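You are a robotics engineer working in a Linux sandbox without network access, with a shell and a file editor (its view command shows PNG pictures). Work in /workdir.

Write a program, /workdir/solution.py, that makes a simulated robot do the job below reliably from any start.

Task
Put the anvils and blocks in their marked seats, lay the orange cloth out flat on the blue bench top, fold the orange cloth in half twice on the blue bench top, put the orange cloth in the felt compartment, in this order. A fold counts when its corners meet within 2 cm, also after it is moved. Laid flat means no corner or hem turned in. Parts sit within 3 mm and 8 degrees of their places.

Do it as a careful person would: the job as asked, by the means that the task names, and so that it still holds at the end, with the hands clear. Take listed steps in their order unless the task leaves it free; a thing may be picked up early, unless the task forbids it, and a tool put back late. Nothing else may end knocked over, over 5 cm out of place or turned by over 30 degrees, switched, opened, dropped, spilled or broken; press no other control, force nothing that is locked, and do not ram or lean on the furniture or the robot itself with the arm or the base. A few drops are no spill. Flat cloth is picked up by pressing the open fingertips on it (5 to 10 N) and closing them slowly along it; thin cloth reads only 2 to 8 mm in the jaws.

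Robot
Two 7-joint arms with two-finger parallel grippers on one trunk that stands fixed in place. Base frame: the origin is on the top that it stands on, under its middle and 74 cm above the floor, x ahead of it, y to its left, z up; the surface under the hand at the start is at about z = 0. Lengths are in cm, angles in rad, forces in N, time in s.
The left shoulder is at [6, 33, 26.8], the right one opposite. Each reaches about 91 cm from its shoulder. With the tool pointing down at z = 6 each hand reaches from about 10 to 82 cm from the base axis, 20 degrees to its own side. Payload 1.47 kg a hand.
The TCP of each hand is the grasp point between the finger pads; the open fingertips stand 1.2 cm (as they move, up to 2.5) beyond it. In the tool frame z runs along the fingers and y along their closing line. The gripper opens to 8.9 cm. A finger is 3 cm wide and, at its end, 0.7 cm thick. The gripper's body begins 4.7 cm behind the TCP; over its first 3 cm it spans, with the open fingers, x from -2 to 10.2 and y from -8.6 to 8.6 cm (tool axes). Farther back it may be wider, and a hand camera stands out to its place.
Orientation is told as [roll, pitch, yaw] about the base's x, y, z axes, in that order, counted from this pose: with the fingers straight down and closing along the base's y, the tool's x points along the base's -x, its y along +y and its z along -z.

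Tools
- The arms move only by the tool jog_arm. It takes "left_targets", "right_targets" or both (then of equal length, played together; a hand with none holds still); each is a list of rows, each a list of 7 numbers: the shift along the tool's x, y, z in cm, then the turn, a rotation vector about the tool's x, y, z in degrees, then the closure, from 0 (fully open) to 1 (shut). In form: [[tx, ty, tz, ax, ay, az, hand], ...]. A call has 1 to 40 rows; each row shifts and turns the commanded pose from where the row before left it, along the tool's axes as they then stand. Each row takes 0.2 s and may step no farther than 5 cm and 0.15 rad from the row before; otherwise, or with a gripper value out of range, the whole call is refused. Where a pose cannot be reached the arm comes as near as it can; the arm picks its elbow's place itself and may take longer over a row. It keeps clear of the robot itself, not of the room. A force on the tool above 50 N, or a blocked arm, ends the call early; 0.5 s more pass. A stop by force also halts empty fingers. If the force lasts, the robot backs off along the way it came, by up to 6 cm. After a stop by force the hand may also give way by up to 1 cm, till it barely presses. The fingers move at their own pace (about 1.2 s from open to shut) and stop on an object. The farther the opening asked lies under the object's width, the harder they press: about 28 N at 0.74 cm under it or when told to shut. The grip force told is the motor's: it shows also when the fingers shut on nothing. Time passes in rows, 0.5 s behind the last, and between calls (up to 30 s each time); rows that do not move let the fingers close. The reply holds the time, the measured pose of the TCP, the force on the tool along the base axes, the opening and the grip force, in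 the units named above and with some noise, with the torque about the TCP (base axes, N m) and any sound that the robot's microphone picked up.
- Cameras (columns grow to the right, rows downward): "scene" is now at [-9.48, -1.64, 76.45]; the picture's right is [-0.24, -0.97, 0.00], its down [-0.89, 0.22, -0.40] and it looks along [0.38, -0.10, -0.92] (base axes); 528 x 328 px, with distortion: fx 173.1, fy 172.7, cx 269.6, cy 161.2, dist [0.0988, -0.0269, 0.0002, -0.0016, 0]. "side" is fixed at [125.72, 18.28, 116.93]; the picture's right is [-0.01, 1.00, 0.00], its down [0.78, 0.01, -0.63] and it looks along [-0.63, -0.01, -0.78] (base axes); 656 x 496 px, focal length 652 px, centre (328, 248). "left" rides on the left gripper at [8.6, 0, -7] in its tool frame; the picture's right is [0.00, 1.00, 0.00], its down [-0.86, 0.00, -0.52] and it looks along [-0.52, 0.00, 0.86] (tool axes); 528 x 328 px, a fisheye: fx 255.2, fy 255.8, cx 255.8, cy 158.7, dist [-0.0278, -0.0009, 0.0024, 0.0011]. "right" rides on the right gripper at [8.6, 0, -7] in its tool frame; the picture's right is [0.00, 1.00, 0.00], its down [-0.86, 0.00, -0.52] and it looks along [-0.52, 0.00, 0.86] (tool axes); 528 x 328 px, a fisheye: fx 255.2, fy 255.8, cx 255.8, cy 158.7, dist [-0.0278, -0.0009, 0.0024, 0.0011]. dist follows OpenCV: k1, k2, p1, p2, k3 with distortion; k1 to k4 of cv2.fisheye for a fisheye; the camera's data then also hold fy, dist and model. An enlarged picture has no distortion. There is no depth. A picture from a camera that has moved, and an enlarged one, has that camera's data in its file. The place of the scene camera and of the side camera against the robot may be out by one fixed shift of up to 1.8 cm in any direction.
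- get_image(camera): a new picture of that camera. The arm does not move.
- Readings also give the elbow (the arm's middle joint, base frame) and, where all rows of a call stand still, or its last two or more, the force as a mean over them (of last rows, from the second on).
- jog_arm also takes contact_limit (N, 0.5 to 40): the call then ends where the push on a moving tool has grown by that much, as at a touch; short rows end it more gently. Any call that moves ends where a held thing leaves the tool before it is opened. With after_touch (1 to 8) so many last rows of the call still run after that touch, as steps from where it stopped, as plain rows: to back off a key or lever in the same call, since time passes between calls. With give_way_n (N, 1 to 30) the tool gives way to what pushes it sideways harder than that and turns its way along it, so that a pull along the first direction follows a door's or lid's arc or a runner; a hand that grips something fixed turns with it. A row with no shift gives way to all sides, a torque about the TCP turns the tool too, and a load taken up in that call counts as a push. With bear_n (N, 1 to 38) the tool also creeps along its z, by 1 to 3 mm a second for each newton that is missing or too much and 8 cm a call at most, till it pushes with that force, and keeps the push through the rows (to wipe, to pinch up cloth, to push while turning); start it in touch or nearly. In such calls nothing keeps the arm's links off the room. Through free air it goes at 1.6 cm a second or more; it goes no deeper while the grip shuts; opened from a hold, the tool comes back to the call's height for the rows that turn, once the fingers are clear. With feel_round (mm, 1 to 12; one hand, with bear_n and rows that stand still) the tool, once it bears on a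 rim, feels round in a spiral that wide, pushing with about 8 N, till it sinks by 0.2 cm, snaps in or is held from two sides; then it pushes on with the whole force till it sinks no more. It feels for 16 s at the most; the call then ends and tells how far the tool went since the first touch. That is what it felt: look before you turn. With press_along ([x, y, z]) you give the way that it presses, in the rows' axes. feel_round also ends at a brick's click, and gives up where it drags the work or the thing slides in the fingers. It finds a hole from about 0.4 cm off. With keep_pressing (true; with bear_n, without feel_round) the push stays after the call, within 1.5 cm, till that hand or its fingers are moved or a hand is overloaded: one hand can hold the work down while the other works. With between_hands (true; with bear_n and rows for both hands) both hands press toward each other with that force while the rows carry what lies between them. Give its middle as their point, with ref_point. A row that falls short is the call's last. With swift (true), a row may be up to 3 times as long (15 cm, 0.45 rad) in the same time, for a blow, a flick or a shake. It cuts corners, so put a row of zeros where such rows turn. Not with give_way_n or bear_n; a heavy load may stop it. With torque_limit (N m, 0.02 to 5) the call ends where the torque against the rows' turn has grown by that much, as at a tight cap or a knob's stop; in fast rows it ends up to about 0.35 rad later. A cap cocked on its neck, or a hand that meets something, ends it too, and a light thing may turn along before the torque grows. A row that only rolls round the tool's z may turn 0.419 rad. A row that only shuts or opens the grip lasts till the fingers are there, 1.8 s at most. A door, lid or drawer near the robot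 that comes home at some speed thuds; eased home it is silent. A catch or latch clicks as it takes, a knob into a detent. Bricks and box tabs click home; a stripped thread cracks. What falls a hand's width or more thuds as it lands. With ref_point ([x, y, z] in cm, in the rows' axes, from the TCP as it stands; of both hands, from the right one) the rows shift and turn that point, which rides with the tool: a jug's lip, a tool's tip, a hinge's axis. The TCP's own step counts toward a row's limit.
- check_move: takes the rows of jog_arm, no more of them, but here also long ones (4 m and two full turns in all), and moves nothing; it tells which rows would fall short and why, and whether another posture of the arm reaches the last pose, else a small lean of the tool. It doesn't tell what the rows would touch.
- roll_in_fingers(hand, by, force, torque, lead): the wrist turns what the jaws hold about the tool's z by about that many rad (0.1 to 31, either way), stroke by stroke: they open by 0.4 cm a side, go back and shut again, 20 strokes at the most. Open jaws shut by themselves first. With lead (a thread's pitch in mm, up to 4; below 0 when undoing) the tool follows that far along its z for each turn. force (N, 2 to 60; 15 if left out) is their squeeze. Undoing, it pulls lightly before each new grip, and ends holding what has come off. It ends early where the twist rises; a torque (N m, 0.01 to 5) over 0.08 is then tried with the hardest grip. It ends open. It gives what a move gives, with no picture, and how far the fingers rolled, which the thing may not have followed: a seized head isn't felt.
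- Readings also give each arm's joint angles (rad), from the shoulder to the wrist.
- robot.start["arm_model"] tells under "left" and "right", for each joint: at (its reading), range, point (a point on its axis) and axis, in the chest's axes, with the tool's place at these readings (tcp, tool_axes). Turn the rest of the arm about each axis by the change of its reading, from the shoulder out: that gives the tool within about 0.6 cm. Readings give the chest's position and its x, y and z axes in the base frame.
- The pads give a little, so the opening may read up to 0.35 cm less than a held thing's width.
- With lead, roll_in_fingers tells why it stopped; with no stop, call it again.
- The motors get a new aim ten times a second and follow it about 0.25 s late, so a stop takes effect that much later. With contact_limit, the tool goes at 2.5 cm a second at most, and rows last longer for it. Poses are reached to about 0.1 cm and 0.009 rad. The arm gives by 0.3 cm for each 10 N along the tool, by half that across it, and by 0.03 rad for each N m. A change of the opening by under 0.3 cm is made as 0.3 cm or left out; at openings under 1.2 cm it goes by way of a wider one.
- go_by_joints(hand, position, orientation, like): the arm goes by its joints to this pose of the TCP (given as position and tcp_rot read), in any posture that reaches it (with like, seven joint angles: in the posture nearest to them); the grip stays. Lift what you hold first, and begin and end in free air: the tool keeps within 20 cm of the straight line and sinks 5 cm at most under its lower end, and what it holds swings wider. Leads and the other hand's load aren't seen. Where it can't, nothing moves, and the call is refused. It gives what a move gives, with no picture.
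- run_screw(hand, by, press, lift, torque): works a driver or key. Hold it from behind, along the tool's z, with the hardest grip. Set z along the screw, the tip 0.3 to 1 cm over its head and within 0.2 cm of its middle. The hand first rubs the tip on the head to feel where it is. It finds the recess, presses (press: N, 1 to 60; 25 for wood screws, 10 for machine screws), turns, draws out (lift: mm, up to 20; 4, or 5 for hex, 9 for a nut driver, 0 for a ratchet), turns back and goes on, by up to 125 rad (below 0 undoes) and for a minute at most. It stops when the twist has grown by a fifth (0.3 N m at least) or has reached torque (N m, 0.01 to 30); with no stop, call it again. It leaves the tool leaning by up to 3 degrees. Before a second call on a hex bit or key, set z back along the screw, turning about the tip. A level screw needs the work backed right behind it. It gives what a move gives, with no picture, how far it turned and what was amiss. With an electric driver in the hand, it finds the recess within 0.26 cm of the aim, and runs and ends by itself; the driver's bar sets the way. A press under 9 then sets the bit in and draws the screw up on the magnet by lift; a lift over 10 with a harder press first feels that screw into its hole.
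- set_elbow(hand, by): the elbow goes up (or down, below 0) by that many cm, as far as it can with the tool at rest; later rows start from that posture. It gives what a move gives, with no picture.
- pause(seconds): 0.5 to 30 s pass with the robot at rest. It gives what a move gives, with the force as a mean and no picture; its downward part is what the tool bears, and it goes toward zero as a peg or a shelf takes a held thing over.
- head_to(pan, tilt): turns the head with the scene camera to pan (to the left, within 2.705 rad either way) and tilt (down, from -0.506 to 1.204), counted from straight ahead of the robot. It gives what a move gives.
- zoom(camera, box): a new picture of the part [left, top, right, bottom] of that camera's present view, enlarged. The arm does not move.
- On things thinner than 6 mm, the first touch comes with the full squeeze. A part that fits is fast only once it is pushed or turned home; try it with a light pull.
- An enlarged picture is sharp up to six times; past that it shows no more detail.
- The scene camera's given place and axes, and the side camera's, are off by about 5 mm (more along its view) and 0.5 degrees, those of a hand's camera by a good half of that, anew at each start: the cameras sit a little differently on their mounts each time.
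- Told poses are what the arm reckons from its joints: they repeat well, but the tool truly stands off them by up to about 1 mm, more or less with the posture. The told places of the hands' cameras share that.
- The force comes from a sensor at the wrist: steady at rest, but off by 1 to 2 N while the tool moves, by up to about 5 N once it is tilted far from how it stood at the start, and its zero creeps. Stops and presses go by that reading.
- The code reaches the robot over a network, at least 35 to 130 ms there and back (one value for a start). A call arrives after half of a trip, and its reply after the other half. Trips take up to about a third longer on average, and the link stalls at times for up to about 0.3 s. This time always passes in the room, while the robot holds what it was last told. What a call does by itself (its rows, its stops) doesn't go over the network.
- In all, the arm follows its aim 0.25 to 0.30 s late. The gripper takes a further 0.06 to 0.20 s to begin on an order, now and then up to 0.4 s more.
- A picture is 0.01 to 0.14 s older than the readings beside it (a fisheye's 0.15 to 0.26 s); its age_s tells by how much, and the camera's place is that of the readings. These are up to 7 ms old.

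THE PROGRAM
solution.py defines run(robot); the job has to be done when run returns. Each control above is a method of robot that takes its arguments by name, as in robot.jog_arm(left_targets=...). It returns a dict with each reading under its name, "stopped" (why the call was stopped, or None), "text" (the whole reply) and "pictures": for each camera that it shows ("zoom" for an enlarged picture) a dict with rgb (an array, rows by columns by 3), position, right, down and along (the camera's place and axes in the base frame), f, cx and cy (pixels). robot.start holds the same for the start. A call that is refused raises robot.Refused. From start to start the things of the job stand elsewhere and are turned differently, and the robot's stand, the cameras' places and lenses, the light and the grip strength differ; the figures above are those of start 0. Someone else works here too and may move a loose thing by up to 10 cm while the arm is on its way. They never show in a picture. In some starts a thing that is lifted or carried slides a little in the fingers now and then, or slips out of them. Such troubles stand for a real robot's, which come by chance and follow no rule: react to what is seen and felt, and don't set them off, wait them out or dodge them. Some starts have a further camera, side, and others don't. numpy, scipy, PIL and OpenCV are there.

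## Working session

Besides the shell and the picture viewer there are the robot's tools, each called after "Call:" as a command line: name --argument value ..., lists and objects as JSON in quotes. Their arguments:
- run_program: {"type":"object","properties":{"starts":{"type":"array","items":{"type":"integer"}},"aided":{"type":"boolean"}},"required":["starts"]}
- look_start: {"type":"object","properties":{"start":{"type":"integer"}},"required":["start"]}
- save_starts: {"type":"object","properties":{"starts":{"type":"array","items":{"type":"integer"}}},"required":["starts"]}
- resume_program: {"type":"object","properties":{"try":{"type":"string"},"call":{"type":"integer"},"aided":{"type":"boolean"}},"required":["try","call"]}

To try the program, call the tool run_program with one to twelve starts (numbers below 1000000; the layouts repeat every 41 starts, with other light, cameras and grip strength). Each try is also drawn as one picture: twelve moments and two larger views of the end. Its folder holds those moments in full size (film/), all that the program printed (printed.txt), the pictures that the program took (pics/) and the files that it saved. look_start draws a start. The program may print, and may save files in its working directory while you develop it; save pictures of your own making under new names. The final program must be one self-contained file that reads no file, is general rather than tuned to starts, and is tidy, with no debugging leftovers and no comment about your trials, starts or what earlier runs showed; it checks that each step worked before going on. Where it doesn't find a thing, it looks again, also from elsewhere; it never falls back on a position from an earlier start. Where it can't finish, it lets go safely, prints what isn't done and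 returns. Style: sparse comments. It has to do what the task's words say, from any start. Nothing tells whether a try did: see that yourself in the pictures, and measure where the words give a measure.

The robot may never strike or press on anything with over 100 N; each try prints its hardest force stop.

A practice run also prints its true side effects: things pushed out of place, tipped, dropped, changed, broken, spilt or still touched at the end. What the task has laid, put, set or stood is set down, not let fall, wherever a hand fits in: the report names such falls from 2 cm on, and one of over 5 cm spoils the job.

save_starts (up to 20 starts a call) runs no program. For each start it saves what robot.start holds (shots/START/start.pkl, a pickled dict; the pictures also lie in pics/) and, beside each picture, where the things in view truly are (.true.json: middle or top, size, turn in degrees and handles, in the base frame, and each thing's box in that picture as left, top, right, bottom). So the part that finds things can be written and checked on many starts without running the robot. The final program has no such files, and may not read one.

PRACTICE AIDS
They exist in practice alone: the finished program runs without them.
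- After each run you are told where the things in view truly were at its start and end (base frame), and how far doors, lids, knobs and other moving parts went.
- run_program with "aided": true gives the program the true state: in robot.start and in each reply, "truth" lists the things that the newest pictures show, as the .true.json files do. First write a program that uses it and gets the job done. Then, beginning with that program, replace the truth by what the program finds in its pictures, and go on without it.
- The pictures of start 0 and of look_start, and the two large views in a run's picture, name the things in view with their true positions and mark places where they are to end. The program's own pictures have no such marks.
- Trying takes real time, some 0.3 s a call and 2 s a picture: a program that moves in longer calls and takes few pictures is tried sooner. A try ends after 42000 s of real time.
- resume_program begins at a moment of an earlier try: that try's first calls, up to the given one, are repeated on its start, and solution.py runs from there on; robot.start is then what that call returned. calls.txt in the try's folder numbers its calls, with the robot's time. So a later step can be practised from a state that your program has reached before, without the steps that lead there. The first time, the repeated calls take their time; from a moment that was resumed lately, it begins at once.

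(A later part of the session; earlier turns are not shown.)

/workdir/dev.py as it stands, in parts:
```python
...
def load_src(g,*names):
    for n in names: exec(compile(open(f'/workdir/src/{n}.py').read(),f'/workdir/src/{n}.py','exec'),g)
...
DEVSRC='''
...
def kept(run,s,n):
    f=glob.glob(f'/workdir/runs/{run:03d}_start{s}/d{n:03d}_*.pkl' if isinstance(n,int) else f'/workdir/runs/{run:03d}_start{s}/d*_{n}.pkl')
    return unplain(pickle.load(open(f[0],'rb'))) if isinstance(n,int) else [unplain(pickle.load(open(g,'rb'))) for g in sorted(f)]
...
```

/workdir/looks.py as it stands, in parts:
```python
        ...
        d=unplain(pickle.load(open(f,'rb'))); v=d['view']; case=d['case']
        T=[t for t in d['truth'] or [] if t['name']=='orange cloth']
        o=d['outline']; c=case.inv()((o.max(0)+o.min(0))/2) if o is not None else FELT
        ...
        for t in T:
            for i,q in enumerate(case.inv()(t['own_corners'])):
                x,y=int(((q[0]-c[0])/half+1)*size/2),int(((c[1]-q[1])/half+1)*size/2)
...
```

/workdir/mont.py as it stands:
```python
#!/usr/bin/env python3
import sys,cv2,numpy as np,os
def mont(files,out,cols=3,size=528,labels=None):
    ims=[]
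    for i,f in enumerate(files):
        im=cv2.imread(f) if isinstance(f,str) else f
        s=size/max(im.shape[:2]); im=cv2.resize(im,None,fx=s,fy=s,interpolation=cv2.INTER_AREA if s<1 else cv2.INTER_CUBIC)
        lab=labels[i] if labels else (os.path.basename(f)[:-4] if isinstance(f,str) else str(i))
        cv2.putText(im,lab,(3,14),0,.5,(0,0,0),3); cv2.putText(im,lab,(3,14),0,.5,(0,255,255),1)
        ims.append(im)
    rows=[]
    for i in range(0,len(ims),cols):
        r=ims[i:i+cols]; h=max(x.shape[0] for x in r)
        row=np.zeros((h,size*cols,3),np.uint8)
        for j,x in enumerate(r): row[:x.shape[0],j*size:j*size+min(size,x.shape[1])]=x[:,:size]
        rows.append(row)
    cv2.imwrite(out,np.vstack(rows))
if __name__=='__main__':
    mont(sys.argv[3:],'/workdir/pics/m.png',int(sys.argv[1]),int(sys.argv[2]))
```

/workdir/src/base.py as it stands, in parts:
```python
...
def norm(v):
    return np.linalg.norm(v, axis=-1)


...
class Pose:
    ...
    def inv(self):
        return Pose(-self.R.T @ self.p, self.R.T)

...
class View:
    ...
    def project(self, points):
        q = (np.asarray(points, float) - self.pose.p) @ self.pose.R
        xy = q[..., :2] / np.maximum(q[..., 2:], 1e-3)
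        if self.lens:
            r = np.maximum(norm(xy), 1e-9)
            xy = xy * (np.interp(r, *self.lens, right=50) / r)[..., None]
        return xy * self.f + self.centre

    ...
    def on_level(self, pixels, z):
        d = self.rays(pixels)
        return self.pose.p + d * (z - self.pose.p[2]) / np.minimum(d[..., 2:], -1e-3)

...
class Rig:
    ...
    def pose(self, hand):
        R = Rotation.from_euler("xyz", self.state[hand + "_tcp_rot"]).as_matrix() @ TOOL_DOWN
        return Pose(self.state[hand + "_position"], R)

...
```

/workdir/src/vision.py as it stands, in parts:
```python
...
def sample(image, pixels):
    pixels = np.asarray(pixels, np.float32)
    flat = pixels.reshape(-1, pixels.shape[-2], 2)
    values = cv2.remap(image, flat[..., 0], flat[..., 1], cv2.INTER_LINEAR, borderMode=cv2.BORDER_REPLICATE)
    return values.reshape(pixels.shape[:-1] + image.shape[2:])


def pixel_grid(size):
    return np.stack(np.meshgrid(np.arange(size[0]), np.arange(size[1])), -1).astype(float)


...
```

View /workdir/pics/m.png

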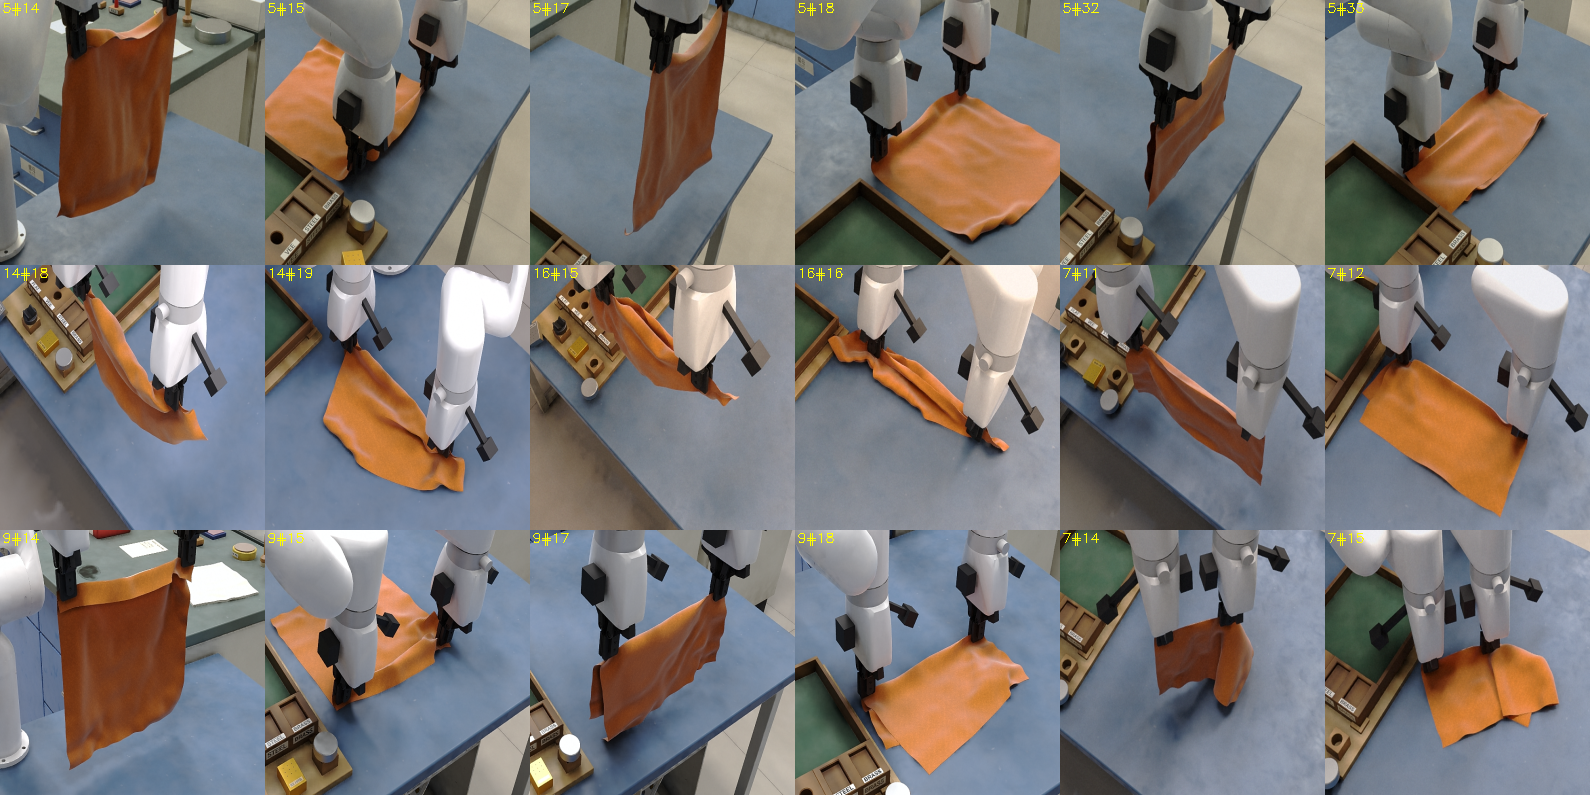

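```bash
cd /workdir; cat > tops.py <<'E'
"""tops.py run cols size s:n,n ... : rectified look pictures with true corners"""
from dev import *
load_src(globals(),'base','shapes','vision','survey'); exec(DEVSRC)
run,cols,size=map(int,sys.argv[1:4]); ims=[]
for a in sys.argv[4:]:
    s,ns=a.split(':')
    for n in ns.split(','):
        d=kept(run,s,int(n)); v=d['view']; case=d['case']; o=case.inv()(d['outline']); c=(o.max(0)+o.min(0))/2; half=(o.max(0)-o.min(0)).max()/2+1.5
        g=(pixel_grid([size,size])/size*2-1)*half
        im=np.ascontiguousarray(sample(v.rgb,v.project(case(np.dstack([c[0]+g[...,0],c[1]-g[...,1],0*g[...,0]+d['z']]))))[...,::-1])
        for t in [t for t in d['truth'] or [] if t['name']=='orange cloth']:
            for i,q in enumerate(case.inv()(v.on_level(v.project(t['own_corners']),d['z']))):
                x,y=int(((q[0]-c[0])/half+1)*size/2),int(((c[1]-q[1])/half+1)*size/2)
                cv2.circle(im,(x,y),2,(255,255,255),-1); cv2.putText(im,str(i),(x+3,y-3),0,.35,(255,255,255),1)
        cv2.putText(im,f'{s}#{n} w{2*half:.0f}',(size//3,12),0,.4,(0,255,255),1); ims.append(im)
ims+=[np.zeros_like(ims[0])]*(-len(ims)%cols)
cv2.imwrite('pics/m.png',np.vstack([np.hstack(ims[i:i+cols]) for i in range(0,len(ims),cols)]))
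E
python tops.py 10 4 400 5:10,16,19,31,34 7:7,10,13 9:16,19,29,33; grep -E "peek|look" runs/010_start7/log.txt | sed -n '7,16p' | cut -c1-200
```

```text
[97 806] look: #7 859.73 [24.62 30.72 30.35 29.92] 1.65 ([[46.2, -6.1, 0.2], [15.2, -2.1, 0.3], [17.2, 22.8, 0.1], [47.4, 24.8, 0.1]], 2.0, 0.88)
[110 919] peek: #8 {'left': 0.17, 'right': 0.21} ([[47.7, 21.6, 27.4], [16.9, 23.2, 28.3], [17.5, 24.5, 3.0], [47.3, 25.6, 5.0]], 31.4, 0.1)
[116 983] peek: #9 {'left': 0.17, 'right': 0.21} ([[47.8, -10.9, 0.1], [17.0, -10.5, 0.1], [15.9, 14.5, 0.1], [47.1, 14.0, 0.1]], 2.3, 0.8)
[124 1038] look: #10 922.15 [29.34 30.23 30.   30.48] 0.65 ([[47.8, -18.1, 0.1], [16.9, -17.8, 0.1], [15.7, 12.0, 0.1], [46.7, 12.6, 0.1]], 1.4, 0.94)
[143 1230] peek: #11 {'left': 0.21, 'right': 0.17} ([[46.9, -19.2, 4.0], [16.1, -18.7, 4.0], [13.6, -16.7, 5.8], [45.0, -17.4, 3.8]], 19.0, 0.11)
[146 1269] peek: #12 {'left': 0.21, 'right': 0.17} ([[46.7, -9.5, 0.1], [15.6, -9.7, 0.1], [13.0, -5.1, 0.1], [44.5, -9.2, 0.1]], 2.6, 0.5)
[153 1318] look: #13 486.25 [14.9  30.73 14.4  30.66] 1.94 ([[46.5, -9.6, 0.1], [15.1, -8.8, 0.1], [13.0, -4.5, 0.1], [44.3, -9.2, 0.1]], 2.0, 0.52)
[170 1490] peek: #14 {'left': 0.21, 'right': 0.21} ([[30.2, -13.1, 3.8], [30.5, -11.4, 3.5], [37.4, 1.1, 0.1], [41.2, 0.7, 0.1]], 19.5, 0.13)
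[173 1554] peek: #15 {'left': 0.21, 'right': 0.21} ([[25.7, -8.0, 0.1], [26.8, -5.1, 0.1], [37.9, 4.7, 0.1], [39.0, 8.3, 0.1]], 3.7, 0.34)
[182 1640] look: #16 332.01 [16.61 15.17 19.66 16.05] 5.56 ([[25.6, -7.7, 0.1], [27.0, -5.1, 0.1], [38.1, 4.5, 0.1], [39.0, 8.4, 0.1]], 3.7, 0.37)
```

View /workdir/pics/m.png

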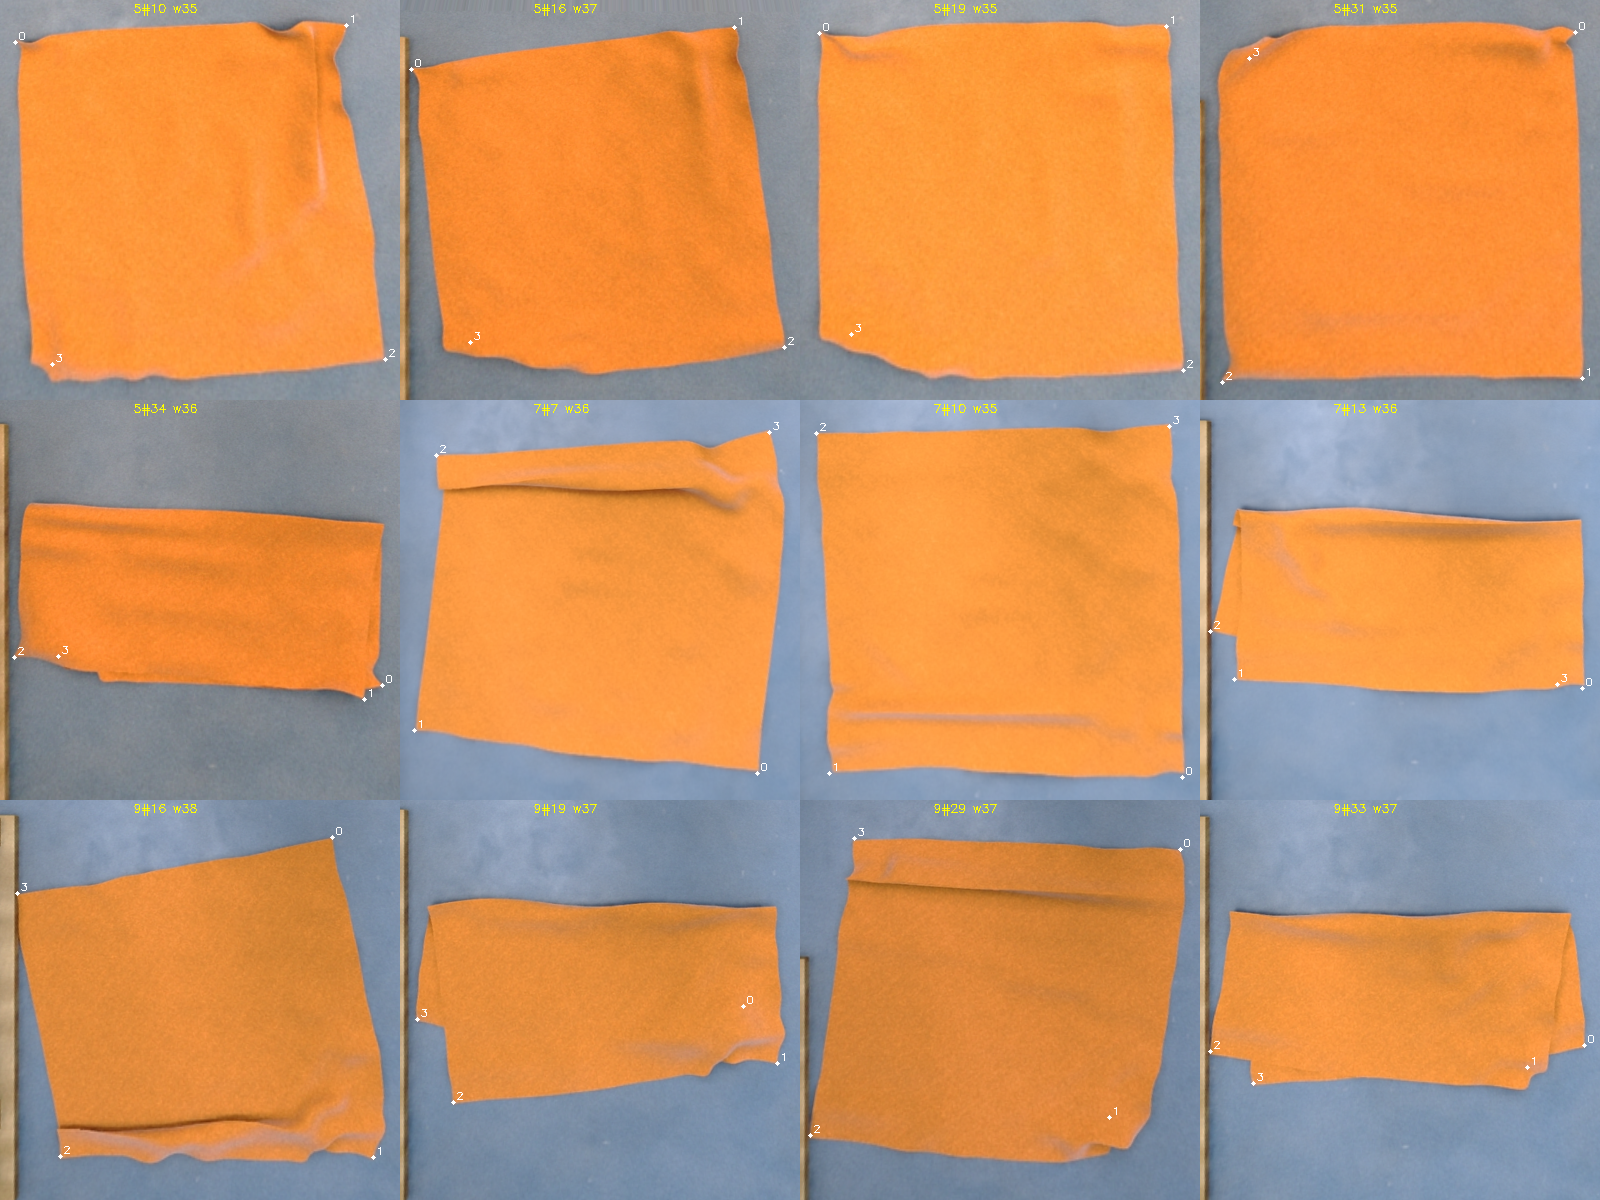

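```bash
cd /workdir; cat > t9.py <<'E'
from dev import *
load_src(globals(),'base','shapes','vision','survey'); exec(DEVSRC)
ims=[]
for s,n,k in [(5,2,3),(5,5,3),(5,8,3),(5,11,3),(5,14,3),(5,17,3),(5,20,3),(5,32,3),(9,2,1),(9,5,1),(9,8,1),(9,11,1),(9,14,1),(9,17,1),(9,24,1),(9,27,1),(9,14,0),(2,32,2),(2,35,2),(2,43,3),(14,18,1),(14,21,1),(14,24,3),(16,12,1)]:
    d=kept(10,s,n); v=d['view']; T=[t for t in d['truth'] if t['name']=='orange cloth']
    if not T: continue
    q=np.array(T[0]['own_corners'][k]); c=v.project(q); r=7*v.f[0]/norm(q-v.pose.p)
    im=cv2.resize(cv2.getRectSubPix(v.rgb[...,::-1].copy(),(int(2*r),)*2,tuple(map(float,c))),(200,200),interpolation=cv2.INTER_CUBIC)
    im=np.uint8(np.clip(im*1.3,0,255)); cv2.circle(im,(100,100),2,(255,255,255),-1); cv2.putText(im,f'{s}#{n} c{k}',(2,12),0,.45,(0,255,255),1); ims.append(im)
ims+=[np.zeros_like(ims[0])]*(-len(ims)%8)
cv2.imwrite('pics/m.png',np.vstack([np.hstack(ims[i:i+8]) for i in range(0,len(ims),8)]))
E
python t9.py; grep -E "pressed|pinched|landed" runs/010_start9/log.txt | head -15 | cut -c1-150; grep -E "pressed|pinched|landed" runs/010_start5/log.txt | head -4 | cut -c1-150; grep -h -B1 "did not get down" runs/010_start{9,10,12,14}/log.txt | grep jog | cut -c1-230 | awk 'NR==1||NR==2||NR==30||NR>39'
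```

```text
[44 214] pressed: {'left': ([-0.7, -0.2,  5.3])} {'left': np.float64(0.1)}
[47 308] pinched: {'left': 0.36}
[58 471] landed: {'left': ([-2.1,  0.6, 14.9])} {'left': np.float64(-0.2)}
[78 571] pressed: {'left': ([-0.9, -0.1,  5.7])} {'left': np.float64(-0.2)}
[81 602] pinched: {'left': 0.2}
[95 761] landed: {'left': ([-0.8,  1.2,  9.2])} {'left': np.float64(0.0)}
[115 850] pressed: {'left': ([-0.3, -0.1,  5.3])} {'left': np.float64(-0.2)}
[118 882] pinched: {'left': 0.2}
[134 1072] landed: {'left': ([-0.5,  0.1,  5.8])} {'left': np.float64(-0.3)}
[153 1183] pressed: {'left': ([-0.9,  0.1,  7.1]), 'right': ([ 0.1, -0.1,  2.7])} {'left': np.float64(0.1), 'right': np.float64(-0.1)}
[157 1229] pinched: {'left': 0.16, 'right': 0.2}
[170 1418] landed: {'left': ([-0.6,  1.2, 10.1]), 'right': ([-0.3,  0.4,  4.3])} {'left': np.float64(-0.2), 'right': np.float64(0.1)}
[184 1543] pressed: {'left': ([-0.7, -0.3,  5.9]), 'right': ([-0.6, -0.9,  3.3])} {'left': np.float64(-0.2), 'right': np.float64(-0.1)}
[188 1616] pinched: {'left': 0.2, 'right': 0.2}
[196 1773] landed: {'left': ([ 0.4, -0.2,  3.6]), 'right': ([0. , 0. , 2.3])} {'left': np.float64(-0.1), 'right': np.float64(0.0)}
[32 145] pressed: {'left': ([-0.3,  0.3,  4.9])} {'left': np.float64(0.2)}
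[36 212] pinched: {'left': 1.12}
[64 486] pressed: {'left': ([-0.5, -0.2,  3.8]), 'right': ([-0.2, -0.8,  3.4])} {'left': np.float64(-0.1), 'right': np.float64(0.0)}
[68 532] pinched: {'left': 1.12, 'right': 0.24}
[326 3132] jog: {'left': ([25.87, 29.3 ,  7.26]), 'right': ([40.36, 10.45,  5.37])}  time: 326.4 | left_position: [25.87, 29.3, 7.26] | left_tcp_rot: [0.005, -0.002, -0.89] | left_ft_force: [0.4, -0.1, 0.0] | left_wrist_torque: [0
[227 2395] jog: {'left': ([22.57, 23.82,  8.68]), 'right': ([44.91, 21.48,  8.11])}  time: 227.3 | left_position: [22.57, 23.82, 8.68] | left_tcp_rot: [-0.003, 0.0, -0.759] | left_ft_force: [0.8, 1.0, 0.1] | left_wrist_torque: [-0
[223 1997] jog: {'left': ([25.01, 24.86, 11.1 ])}  time: 222.6 | left_position: [25.01, 24.86, 11.1] | left_tcp_rot: [0.0, -0.005, 2.359] | left_ft_force: [0.2, -0.5, 0.6] | left_wrist_torque: [0.07, 0.03, 0.01] | left_width: 4.05
[379 2606] jog: {'left': ([25.17, 24.79, 10.93])}  time: 378.9 | left_position: [25.17, 24.79, 10.93] | left_tcp_rot: [0.0, -0.009, 2.356] | left_ft_force: [0.0, -0.1, 0.3] | left_wrist_torque: [0.03, -0.02, 0.01] | left_width: 4.
[328 3333] jog: {'left': ([28.5 , 25.46,  4.59])}  time: 328.2 | left_position: [28.5, 25.46, 4.59] | left_tcp_rot: [-0.002, 0.001, 2.455] | left_ft_force: [-0.2, -0.2, 0.1] | left_wrist_torque: [0.03, -0.04, 0.0] | left_width: 3.
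[343 3380] jog: {'left': ([28.22, 25.49,  5.51])}  time: 342.9 | left_position: [28.22, 25.49, 5.51] | left_tcp_rot: [0.0, -0.005, 2.463] | left_ft_force: [-0.4, -0.2, -0.3] | left_wrist_torque: [0.02, -0.09, 0.0] | left_width: 4.
```

View /workdir/pics/m.png

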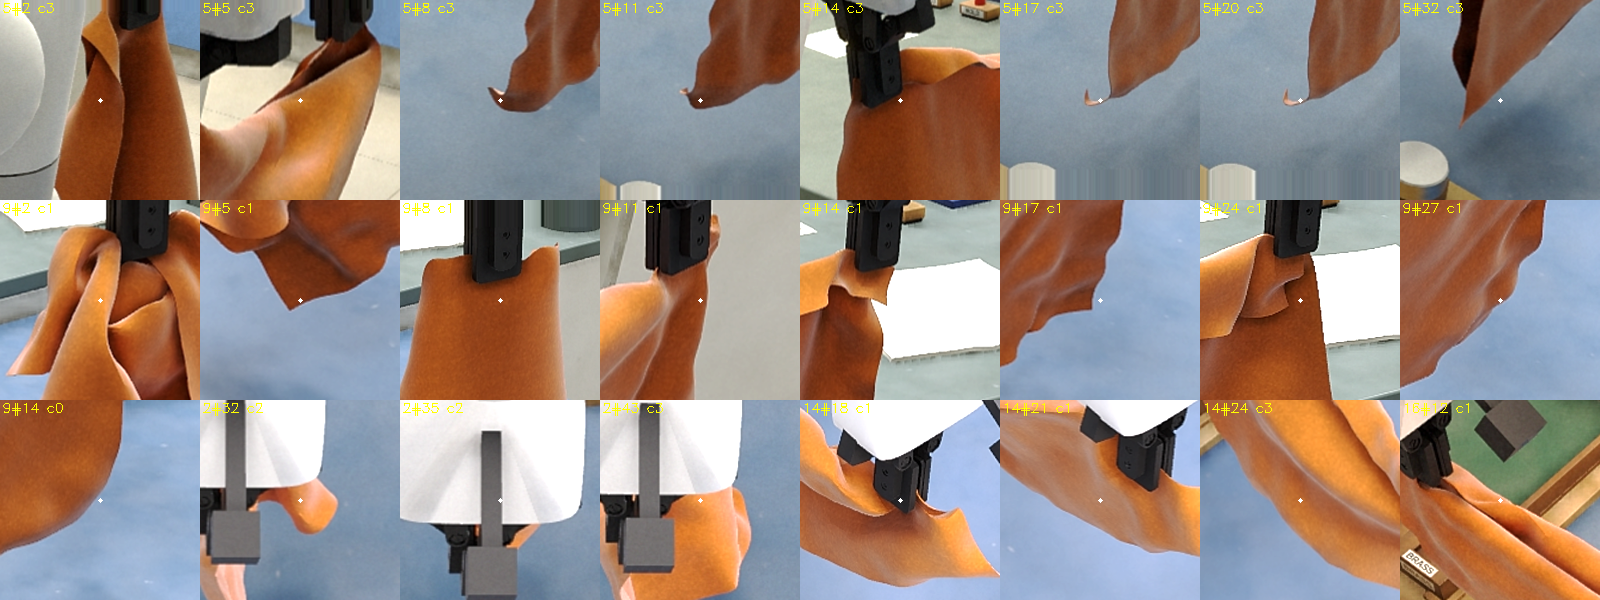

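```bash
cd /workdir; ls; wc -l src/*; cat build.sh
```

```text
__pycache__
a.txt
b.txt
build.sh
cal.pkl
dev.py
helds.py
looks.py
mock.py
mont.py
pics
runs
seq.py
shots
solution.py
src
start0
t1.py
t2.py
t3.py
t4.py
t5.py
t6.py
t7.py
t8.py
t9.py
tab.py
tops.py
truths.py
   302 src/base.py
   443 src/cloth.py
   249 src/cloth_v1.txt
    93 src/devhooks.py
    44 src/exp1.py
    21 src/exp2.py
    17 src/exp3.py
   321 src/parts.py
    21 src/run_cloth.py
    10 src/run_parts.py
   168 src/shapes.py
   269 src/survey.py
   181 src/vision.py
  2139 total
#!/bin/bash
# usage: build.sh main-file [more modules]
cd /workdir/src
m=$1
C=""; [ -f cloth.py ] && C=cloth.py
cat base.py shapes.py vision.py survey.py parts.py $C devhooks.py $m.py > ../solution.py
python -m pyflakes ../solution.py 2>/dev/null || python -m py_compile ../solution.py
```

```bash
cd /workdir; cat src/base.py
```

```text
from itertools import combinations, product

import cv2
import numpy as np
from scipy import ndimage
from scipy.optimize import least_squares
from scipy.spatial.transform import Rotation

HANDS = ("left", "right")
OTHER = {"left": "right", "right": "left"}
SIDE = {"left": 1, "right": -1}
UP = np.array([0.0, 0.0, 1.0])
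TOOL_DOWN = np.diag([-1.0, 1.0, -1.0])
CAMERA_AT = np.array([8.6, 0.0, -7.0])
CAMERA_TILT = np.radians(31.1)
FULL_OPEN = 8.9


class Trouble(Exception):
    """A step did not work out."""


def unit(v):
    v = np.asarray(v, float)
    return v / np.maximum(np.linalg.norm(v, axis=-1, keepdims=True), 1e-12)


def norm(v):
    return np.linalg.norm(v, axis=-1)


def turn(rotvec):
    return Rotation.from_rotvec(rotvec).as_matrix()


def rotvec(R):
    return Rotation.from_matrix(R).as_rotvec()


def heading(v):
    return np.arctan2(v[1], v[0])


def level(angle):
    return np.array([np.cos(angle), np.sin(angle), 0.0])


def wrap(angle):
    return (angle + np.pi) % (2 * np.pi) - np.pi


def at_height(p, z):
    return np.array([p[0], p[1], z], float)


class Pose:
    def __init__(self, p=(0, 0, 0), R=np.eye(3)):
        self.p, self.R = np.array(p, float), np.array(R, float)

    def __call__(self, points):
        return np.asarray(points, float) @ self.R.T + self.p

    def __matmul__(self, other):
        return Pose(self(other.p), self.R @ other.R)

    def inv(self):
        return Pose(-self.R.T @ self.p, self.R.T)

    def shifted(self, by):
        return Pose(self.p + by, self.R)


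def tip_reach(width):
    """How far the fingertips stand beyond the TCP; they swing on 5.5 cm links."""
    return np.sqrt(5.5 ** 2 - (3.55 - (FULL_OPEN - width) / 2) ** 2) - 3.0


def tool_axes(yaw, lean=(0, 0, 0)):
    """Tool turned by yaw, with its fingers leaning from straight down toward the level vector lean (rad)."""
    return turn(np.cross(lean, UP)) @ turn(UP * yaw) @ TOOL_DOWN


def tool_yaw(R):
    return np.arctan2(-R[1, 0] - R[0, 1], R[1, 1] - R[0, 0])


def tool_lean(R):
    return unit(at_height(R[:, 2], 0)) * (np.pi - tilt_of(R))


def tilt_of(R):
    return np.arccos(np.clip(R[2, 2], -1, 1))


class View:
    """A picture with its camera."""

    def __init__(self, picture, mount=Pose(), fingers=()):
        self.rgb, self.fingers, self.tone = picture["rgb"], fingers, None
        axes = np.array([picture["right"], picture["down"], picture["along"]], float).T
        self.told = Pose(picture["position"], Rotation.from_matrix(axes).as_matrix())
        self.pose = self.told @ mount
        self.f = np.array([picture["f"], picture.get("fy", picture["f"])], float)
        self.centre = np.array([picture["cx"], picture["cy"]], float)
        self.size = np.array(self.rgb.shape[1::-1])
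        self.lens = None
        if picture.get("model"):
            k = picture["dist"]
            if picture["model"] == "fisheye":
                a = np.linspace(0, 1.5, 400)
                self.lens = np.tan(a), a * (1 + k[0] * a ** 2 + k[1] * a ** 4 + k[2] * a ** 6 + k[3] * a ** 8)
            else:
                r = np.linspace(0, 1.9, 400)
                self.lens = r, np.maximum.accumulate(r * (1 + k[0] * r ** 2 + k[1] * r ** 4 + k[4] * r ** 6))

    def project(self, points):
        q = (np.asarray(points, float) - self.pose.p) @ self.pose.R
        xy = q[..., :2] / np.maximum(q[..., 2:], 1e-3)
        if self.lens:
            r = np.maximum(norm(xy), 1e-9)
            xy = xy * (np.interp(r, *self.lens, right=50) / r)[..., None]
        return xy * self.f + self.centre

    def rays(self, pixels):
        xy = (np.asarray(pixels, float) - self.centre) / self.f
        if self.lens:
            r = np.maximum(norm(xy), 1e-9)
            xy = xy * (np.interp(r, *self.lens[::-1]) / r)[..., None]
        return unit(np.concatenate([xy, np.ones_like(xy[..., :1])], -1) @ self.pose.R.T)

    def on_level(self, pixels, z):
        d = self.rays(pixels)
        return self.pose.p + d * (z - self.pose.p[2]) / np.minimum(d[..., 2:], -1e-3)

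    def inside(self, pixels, margin=0):
        return np.all((pixels >= margin) & (pixels <= self.size - 1 - margin), -1)


class Rig:
    """The two arms and their cameras, moved by poses in the base frame."""

    def __init__(self, robot):
        self.robot = robot
        self.state = dict(robot.start)
        self.opening = {h: self.width(h) if self.state[h + "_finger_force"] < 5 else 0.0 for h in HANDS}
        self.mount = {h: Pose() for h in (*HANDS, "scene", "side")}
        self.shoulder = {"left": np.array([6, 33, 26.8]), "right": np.array([6, -33, 26.8])}
        self.lens = {}

    def note(self, reply):
        self.state.update(reply)
        return reply

    def pose(self, hand):
        R = Rotation.from_euler("xyz", self.state[hand + "_tcp_rot"]).as_matrix() @ TOOL_DOWN
        return Pose(self.state[hand + "_position"], R)

    def width(self, hand):
        return self.state[hand + "_width"]

    def force(self, hand):
        return np.array(self.state[hand + "_ft_force"], float)

    def fingers(self):
        return [solid.placed(self.pose(h)) for h in HANDS for solid in gripper_solids(self.width(h))]

    def last_joint(self, hand):
        return self.state[hand + "_joint angles"][6] * SIDE[hand]

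    def wrist_turn(self, hand, pose):
        """The tool's yaw counted from the middle of the last joint's range."""
        return wrap(tool_yaw(pose.R) - heading(pose([0, 0, -25]) - self.shoulder[hand]) - np.pi)

    def path(self, hand, goals, step, swing, counts=None):
        """Poses from the present one through the goals, never turning the wrist through its stop."""
        start = self.pose(hand)
        twist = self.last_joint(hand) + wrap(self.wrist_turn(hand, start) - self.last_joint(hand))
        legs = []
        for i, goal in enumerate(goals):
            yaw0, lean0, lean1 = tool_yaw(start.R), tool_lean(start.R), tool_lean(goal.R)
            spin = wrap(tool_yaw(goal.R) - yaw0)
            change = self.wrist_turn(hand, goal) - twist
            if abs(spin) > 0.3 or norm(goal.p - start.p) > 15:
                spin = change + wrap(spin - change)
            twist += spin + wrap(change - spin)
            n = counts[i] if counts else int(max(1, np.ceil(norm(goal.p - start.p) / step),
                                                 np.ceil(np.hypot(spin, 1.3 * norm(lean1 - lean0)) / swing)))
            legs.append([Pose(start.p + (goal.p - start.p) * s, tool_axes(yaw0 + spin * s, lean0 + (lean1 - lean0) * s))
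                         for s in np.arange(1, n + 1) / n])
            start = goal
        return legs

    def rows(self, start, poses, openings):
        out = []
        for pose, opening in zip(poses, openings):
            step = start.inv() @ pose
            closure = float(np.clip(1 - opening / FULL_OPEN, 0, 1))
            out.append([*step.p.tolist(), *np.degrees(rotvec(step.R)).tolist(), closure])
            start = pose
        return out

    def jog(self, rows, **options):
        for i in range(0, len(next(iter(rows.values()))), 40):
            reply = self.note(self.robot.jog_arm(**{h + "_targets": r[i:i + 40] for h, r in rows.items()}, **options))
            debug("jog", {h: self.pose(h).p for h in rows}, (reply["stopped"] or "")[:90], reply["text"][:200] * ("out of reach" in reply["text"]))
            if reply["stopped"] or "out of reach" in reply["text"]:
                return False
        return True

    def move(self, goals, opening=None, step=4.0, swing=0.125, rest=0, **options):
        """Take each hand in goals through its poses, together; tells whether they came through."""
        goals = {h: [g] if isinstance(g, Pose) else list(g) for h, g in goals.items()}
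        counts = np.max([[len(leg) for leg in self.path(h, g, step, swing)] for h, g in goals.items()], 0).tolist()
        rows = {}
        for h, g in goals.items():
            poses = sum(self.path(h, g, step, swing, counts), []) + g[-1:] * rest
            self.opening[h] = self.opening[h] if opening is None else opening
            rows[h] = self.rows(self.pose(h), poses, [self.opening[h]] * len(poses))
        return self.jog(rows, **options)

    def stroke(self, shifts, openings, **options):
        """Shift the hands from where they were last sent, a row for each shift, so that a push is kept up."""
        rows = {}
        for h, way in shifts.items():
            rows[h] = self.rows(self.pose(h), [self.pose(h).shifted(by) for by in way], openings)
            self.opening[h] = openings[-1]
        return self.jog(rows, **options)

    def route(self, hand, goal, height=16.0):
        """Up, across and down to the goal."""
        ends = self.pose(hand), goal
        return [Pose(at_height(end.p, max(end.p[2], height)), end.R) for end in ends] + [goal]

    def travel(self, hand, goal, opening=None):
        if self.move({hand: self.route(hand, goal)}, opening, rest=2):
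            return
        if not self.state["stopped"]:
            self.unbend(hand)
        if not self.move({hand: self.route(hand, goal, 22)}, opening, rest=2):
            raise Trouble(f"the {hand} hand was stopped on its way")

    def unbend(self, hand):
        """Bring an arm that has run out of reach back to an easy posture."""
        out = at_height(self.pose(hand).p - self.shoulder[hand], 0)
        place = self.shoulder[hand] + unit(out) * np.clip(norm(out) - 10, 30, 50)
        try:
            self.note(self.robot.go_by_joints(hand=hand, position=place.tolist(), orientation=[0, 0, float(wrap(heading(out) + np.pi))],
                                              like=list(self.robot.start[hand + "_joint angles"])))
            debug("unbent", self.state["text"][:300])
        except self.robot.Refused as refusal:
            print(refusal)

    def park(self, hand):
        outward = 0.7 * SIDE[hand]
        place = self.shoulder[hand] + 30 * level(outward) + 2 * UP
        if norm(self.pose(hand).p - place) > 3:
            self.travel(hand, Pose(place, tool_axes(outward + np.pi + np.clip(self.last_joint(hand), -2.4, 2.4))))

    def reaches(self, hand, goals):
        poses = sum(self.path(hand, goals, 12.0, 0.5), [])
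        try:
            reply = self.robot.check_move(**{hand + "_targets": self.rows(self.pose(hand), poses, [4.0] * len(poses))})
        except self.robot.Refused as refusal:
            debug("refused", str(refusal))
            return False
        debug("check", reply["text"][:300])
        return "fall short" not in reply["text"]

    def grip(self, hand, opening, rows=1, rest=0):
        openings = np.linspace(self.opening[hand], opening, rows + 1)[1:].tolist() + [opening] * rest
        return self.stroke({hand: np.zeros((len(openings), 3))}, openings)

    def picture(self, camera):
        picture = self.note(self.robot.get_image(camera=camera))["pictures"][camera]
        view = View(picture, self.mount[camera], self.fingers())
        if camera in HANDS:
            self.lens[camera] = View(picture)
            self.lens[camera].pose = self.pose(camera).inv() @ view.told
        return view

    def close_up(self, hand, point, radius):
        """An enlarged picture of a ball round the point."""
        if hand not in self.lens:
            self.picture(hand)
        lens = self.lens[hand]
        q = self.pose(hand).inv()(point)
        half = min(lens.f[0] * np.arctan(radius / norm(q - lens.pose.p)), lens.size[1] / 2 - 1)
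        middle = np.clip(lens.project(q), half, lens.size - 1 - half)
        box = np.round([*(middle - half), *(middle + half)]).astype(int).tolist()
        picture = self.note(self.robot.zoom(camera=hand, box=box))["pictures"]["zoom"]
        return View(picture, self.mount[hand], self.fingers())


def camera_pose(target, distance, yaw, slant=0.0):
    """Tool pose whose camera looks at target, heading yaw, slant rad up from straight down."""
    R = tool_axes(yaw, level(yaw) * (slant - CAMERA_TILT))
    sight = level(yaw) * np.sin(slant) - UP * np.cos(slant)
    return Pose(np.asarray(target) - sight * distance - R @ CAMERA_AT, R)


def tips_at(point, R, width=0.0):
    return Pose(np.asarray(point) - R[:, 2] * tip_reach(width), R)
```

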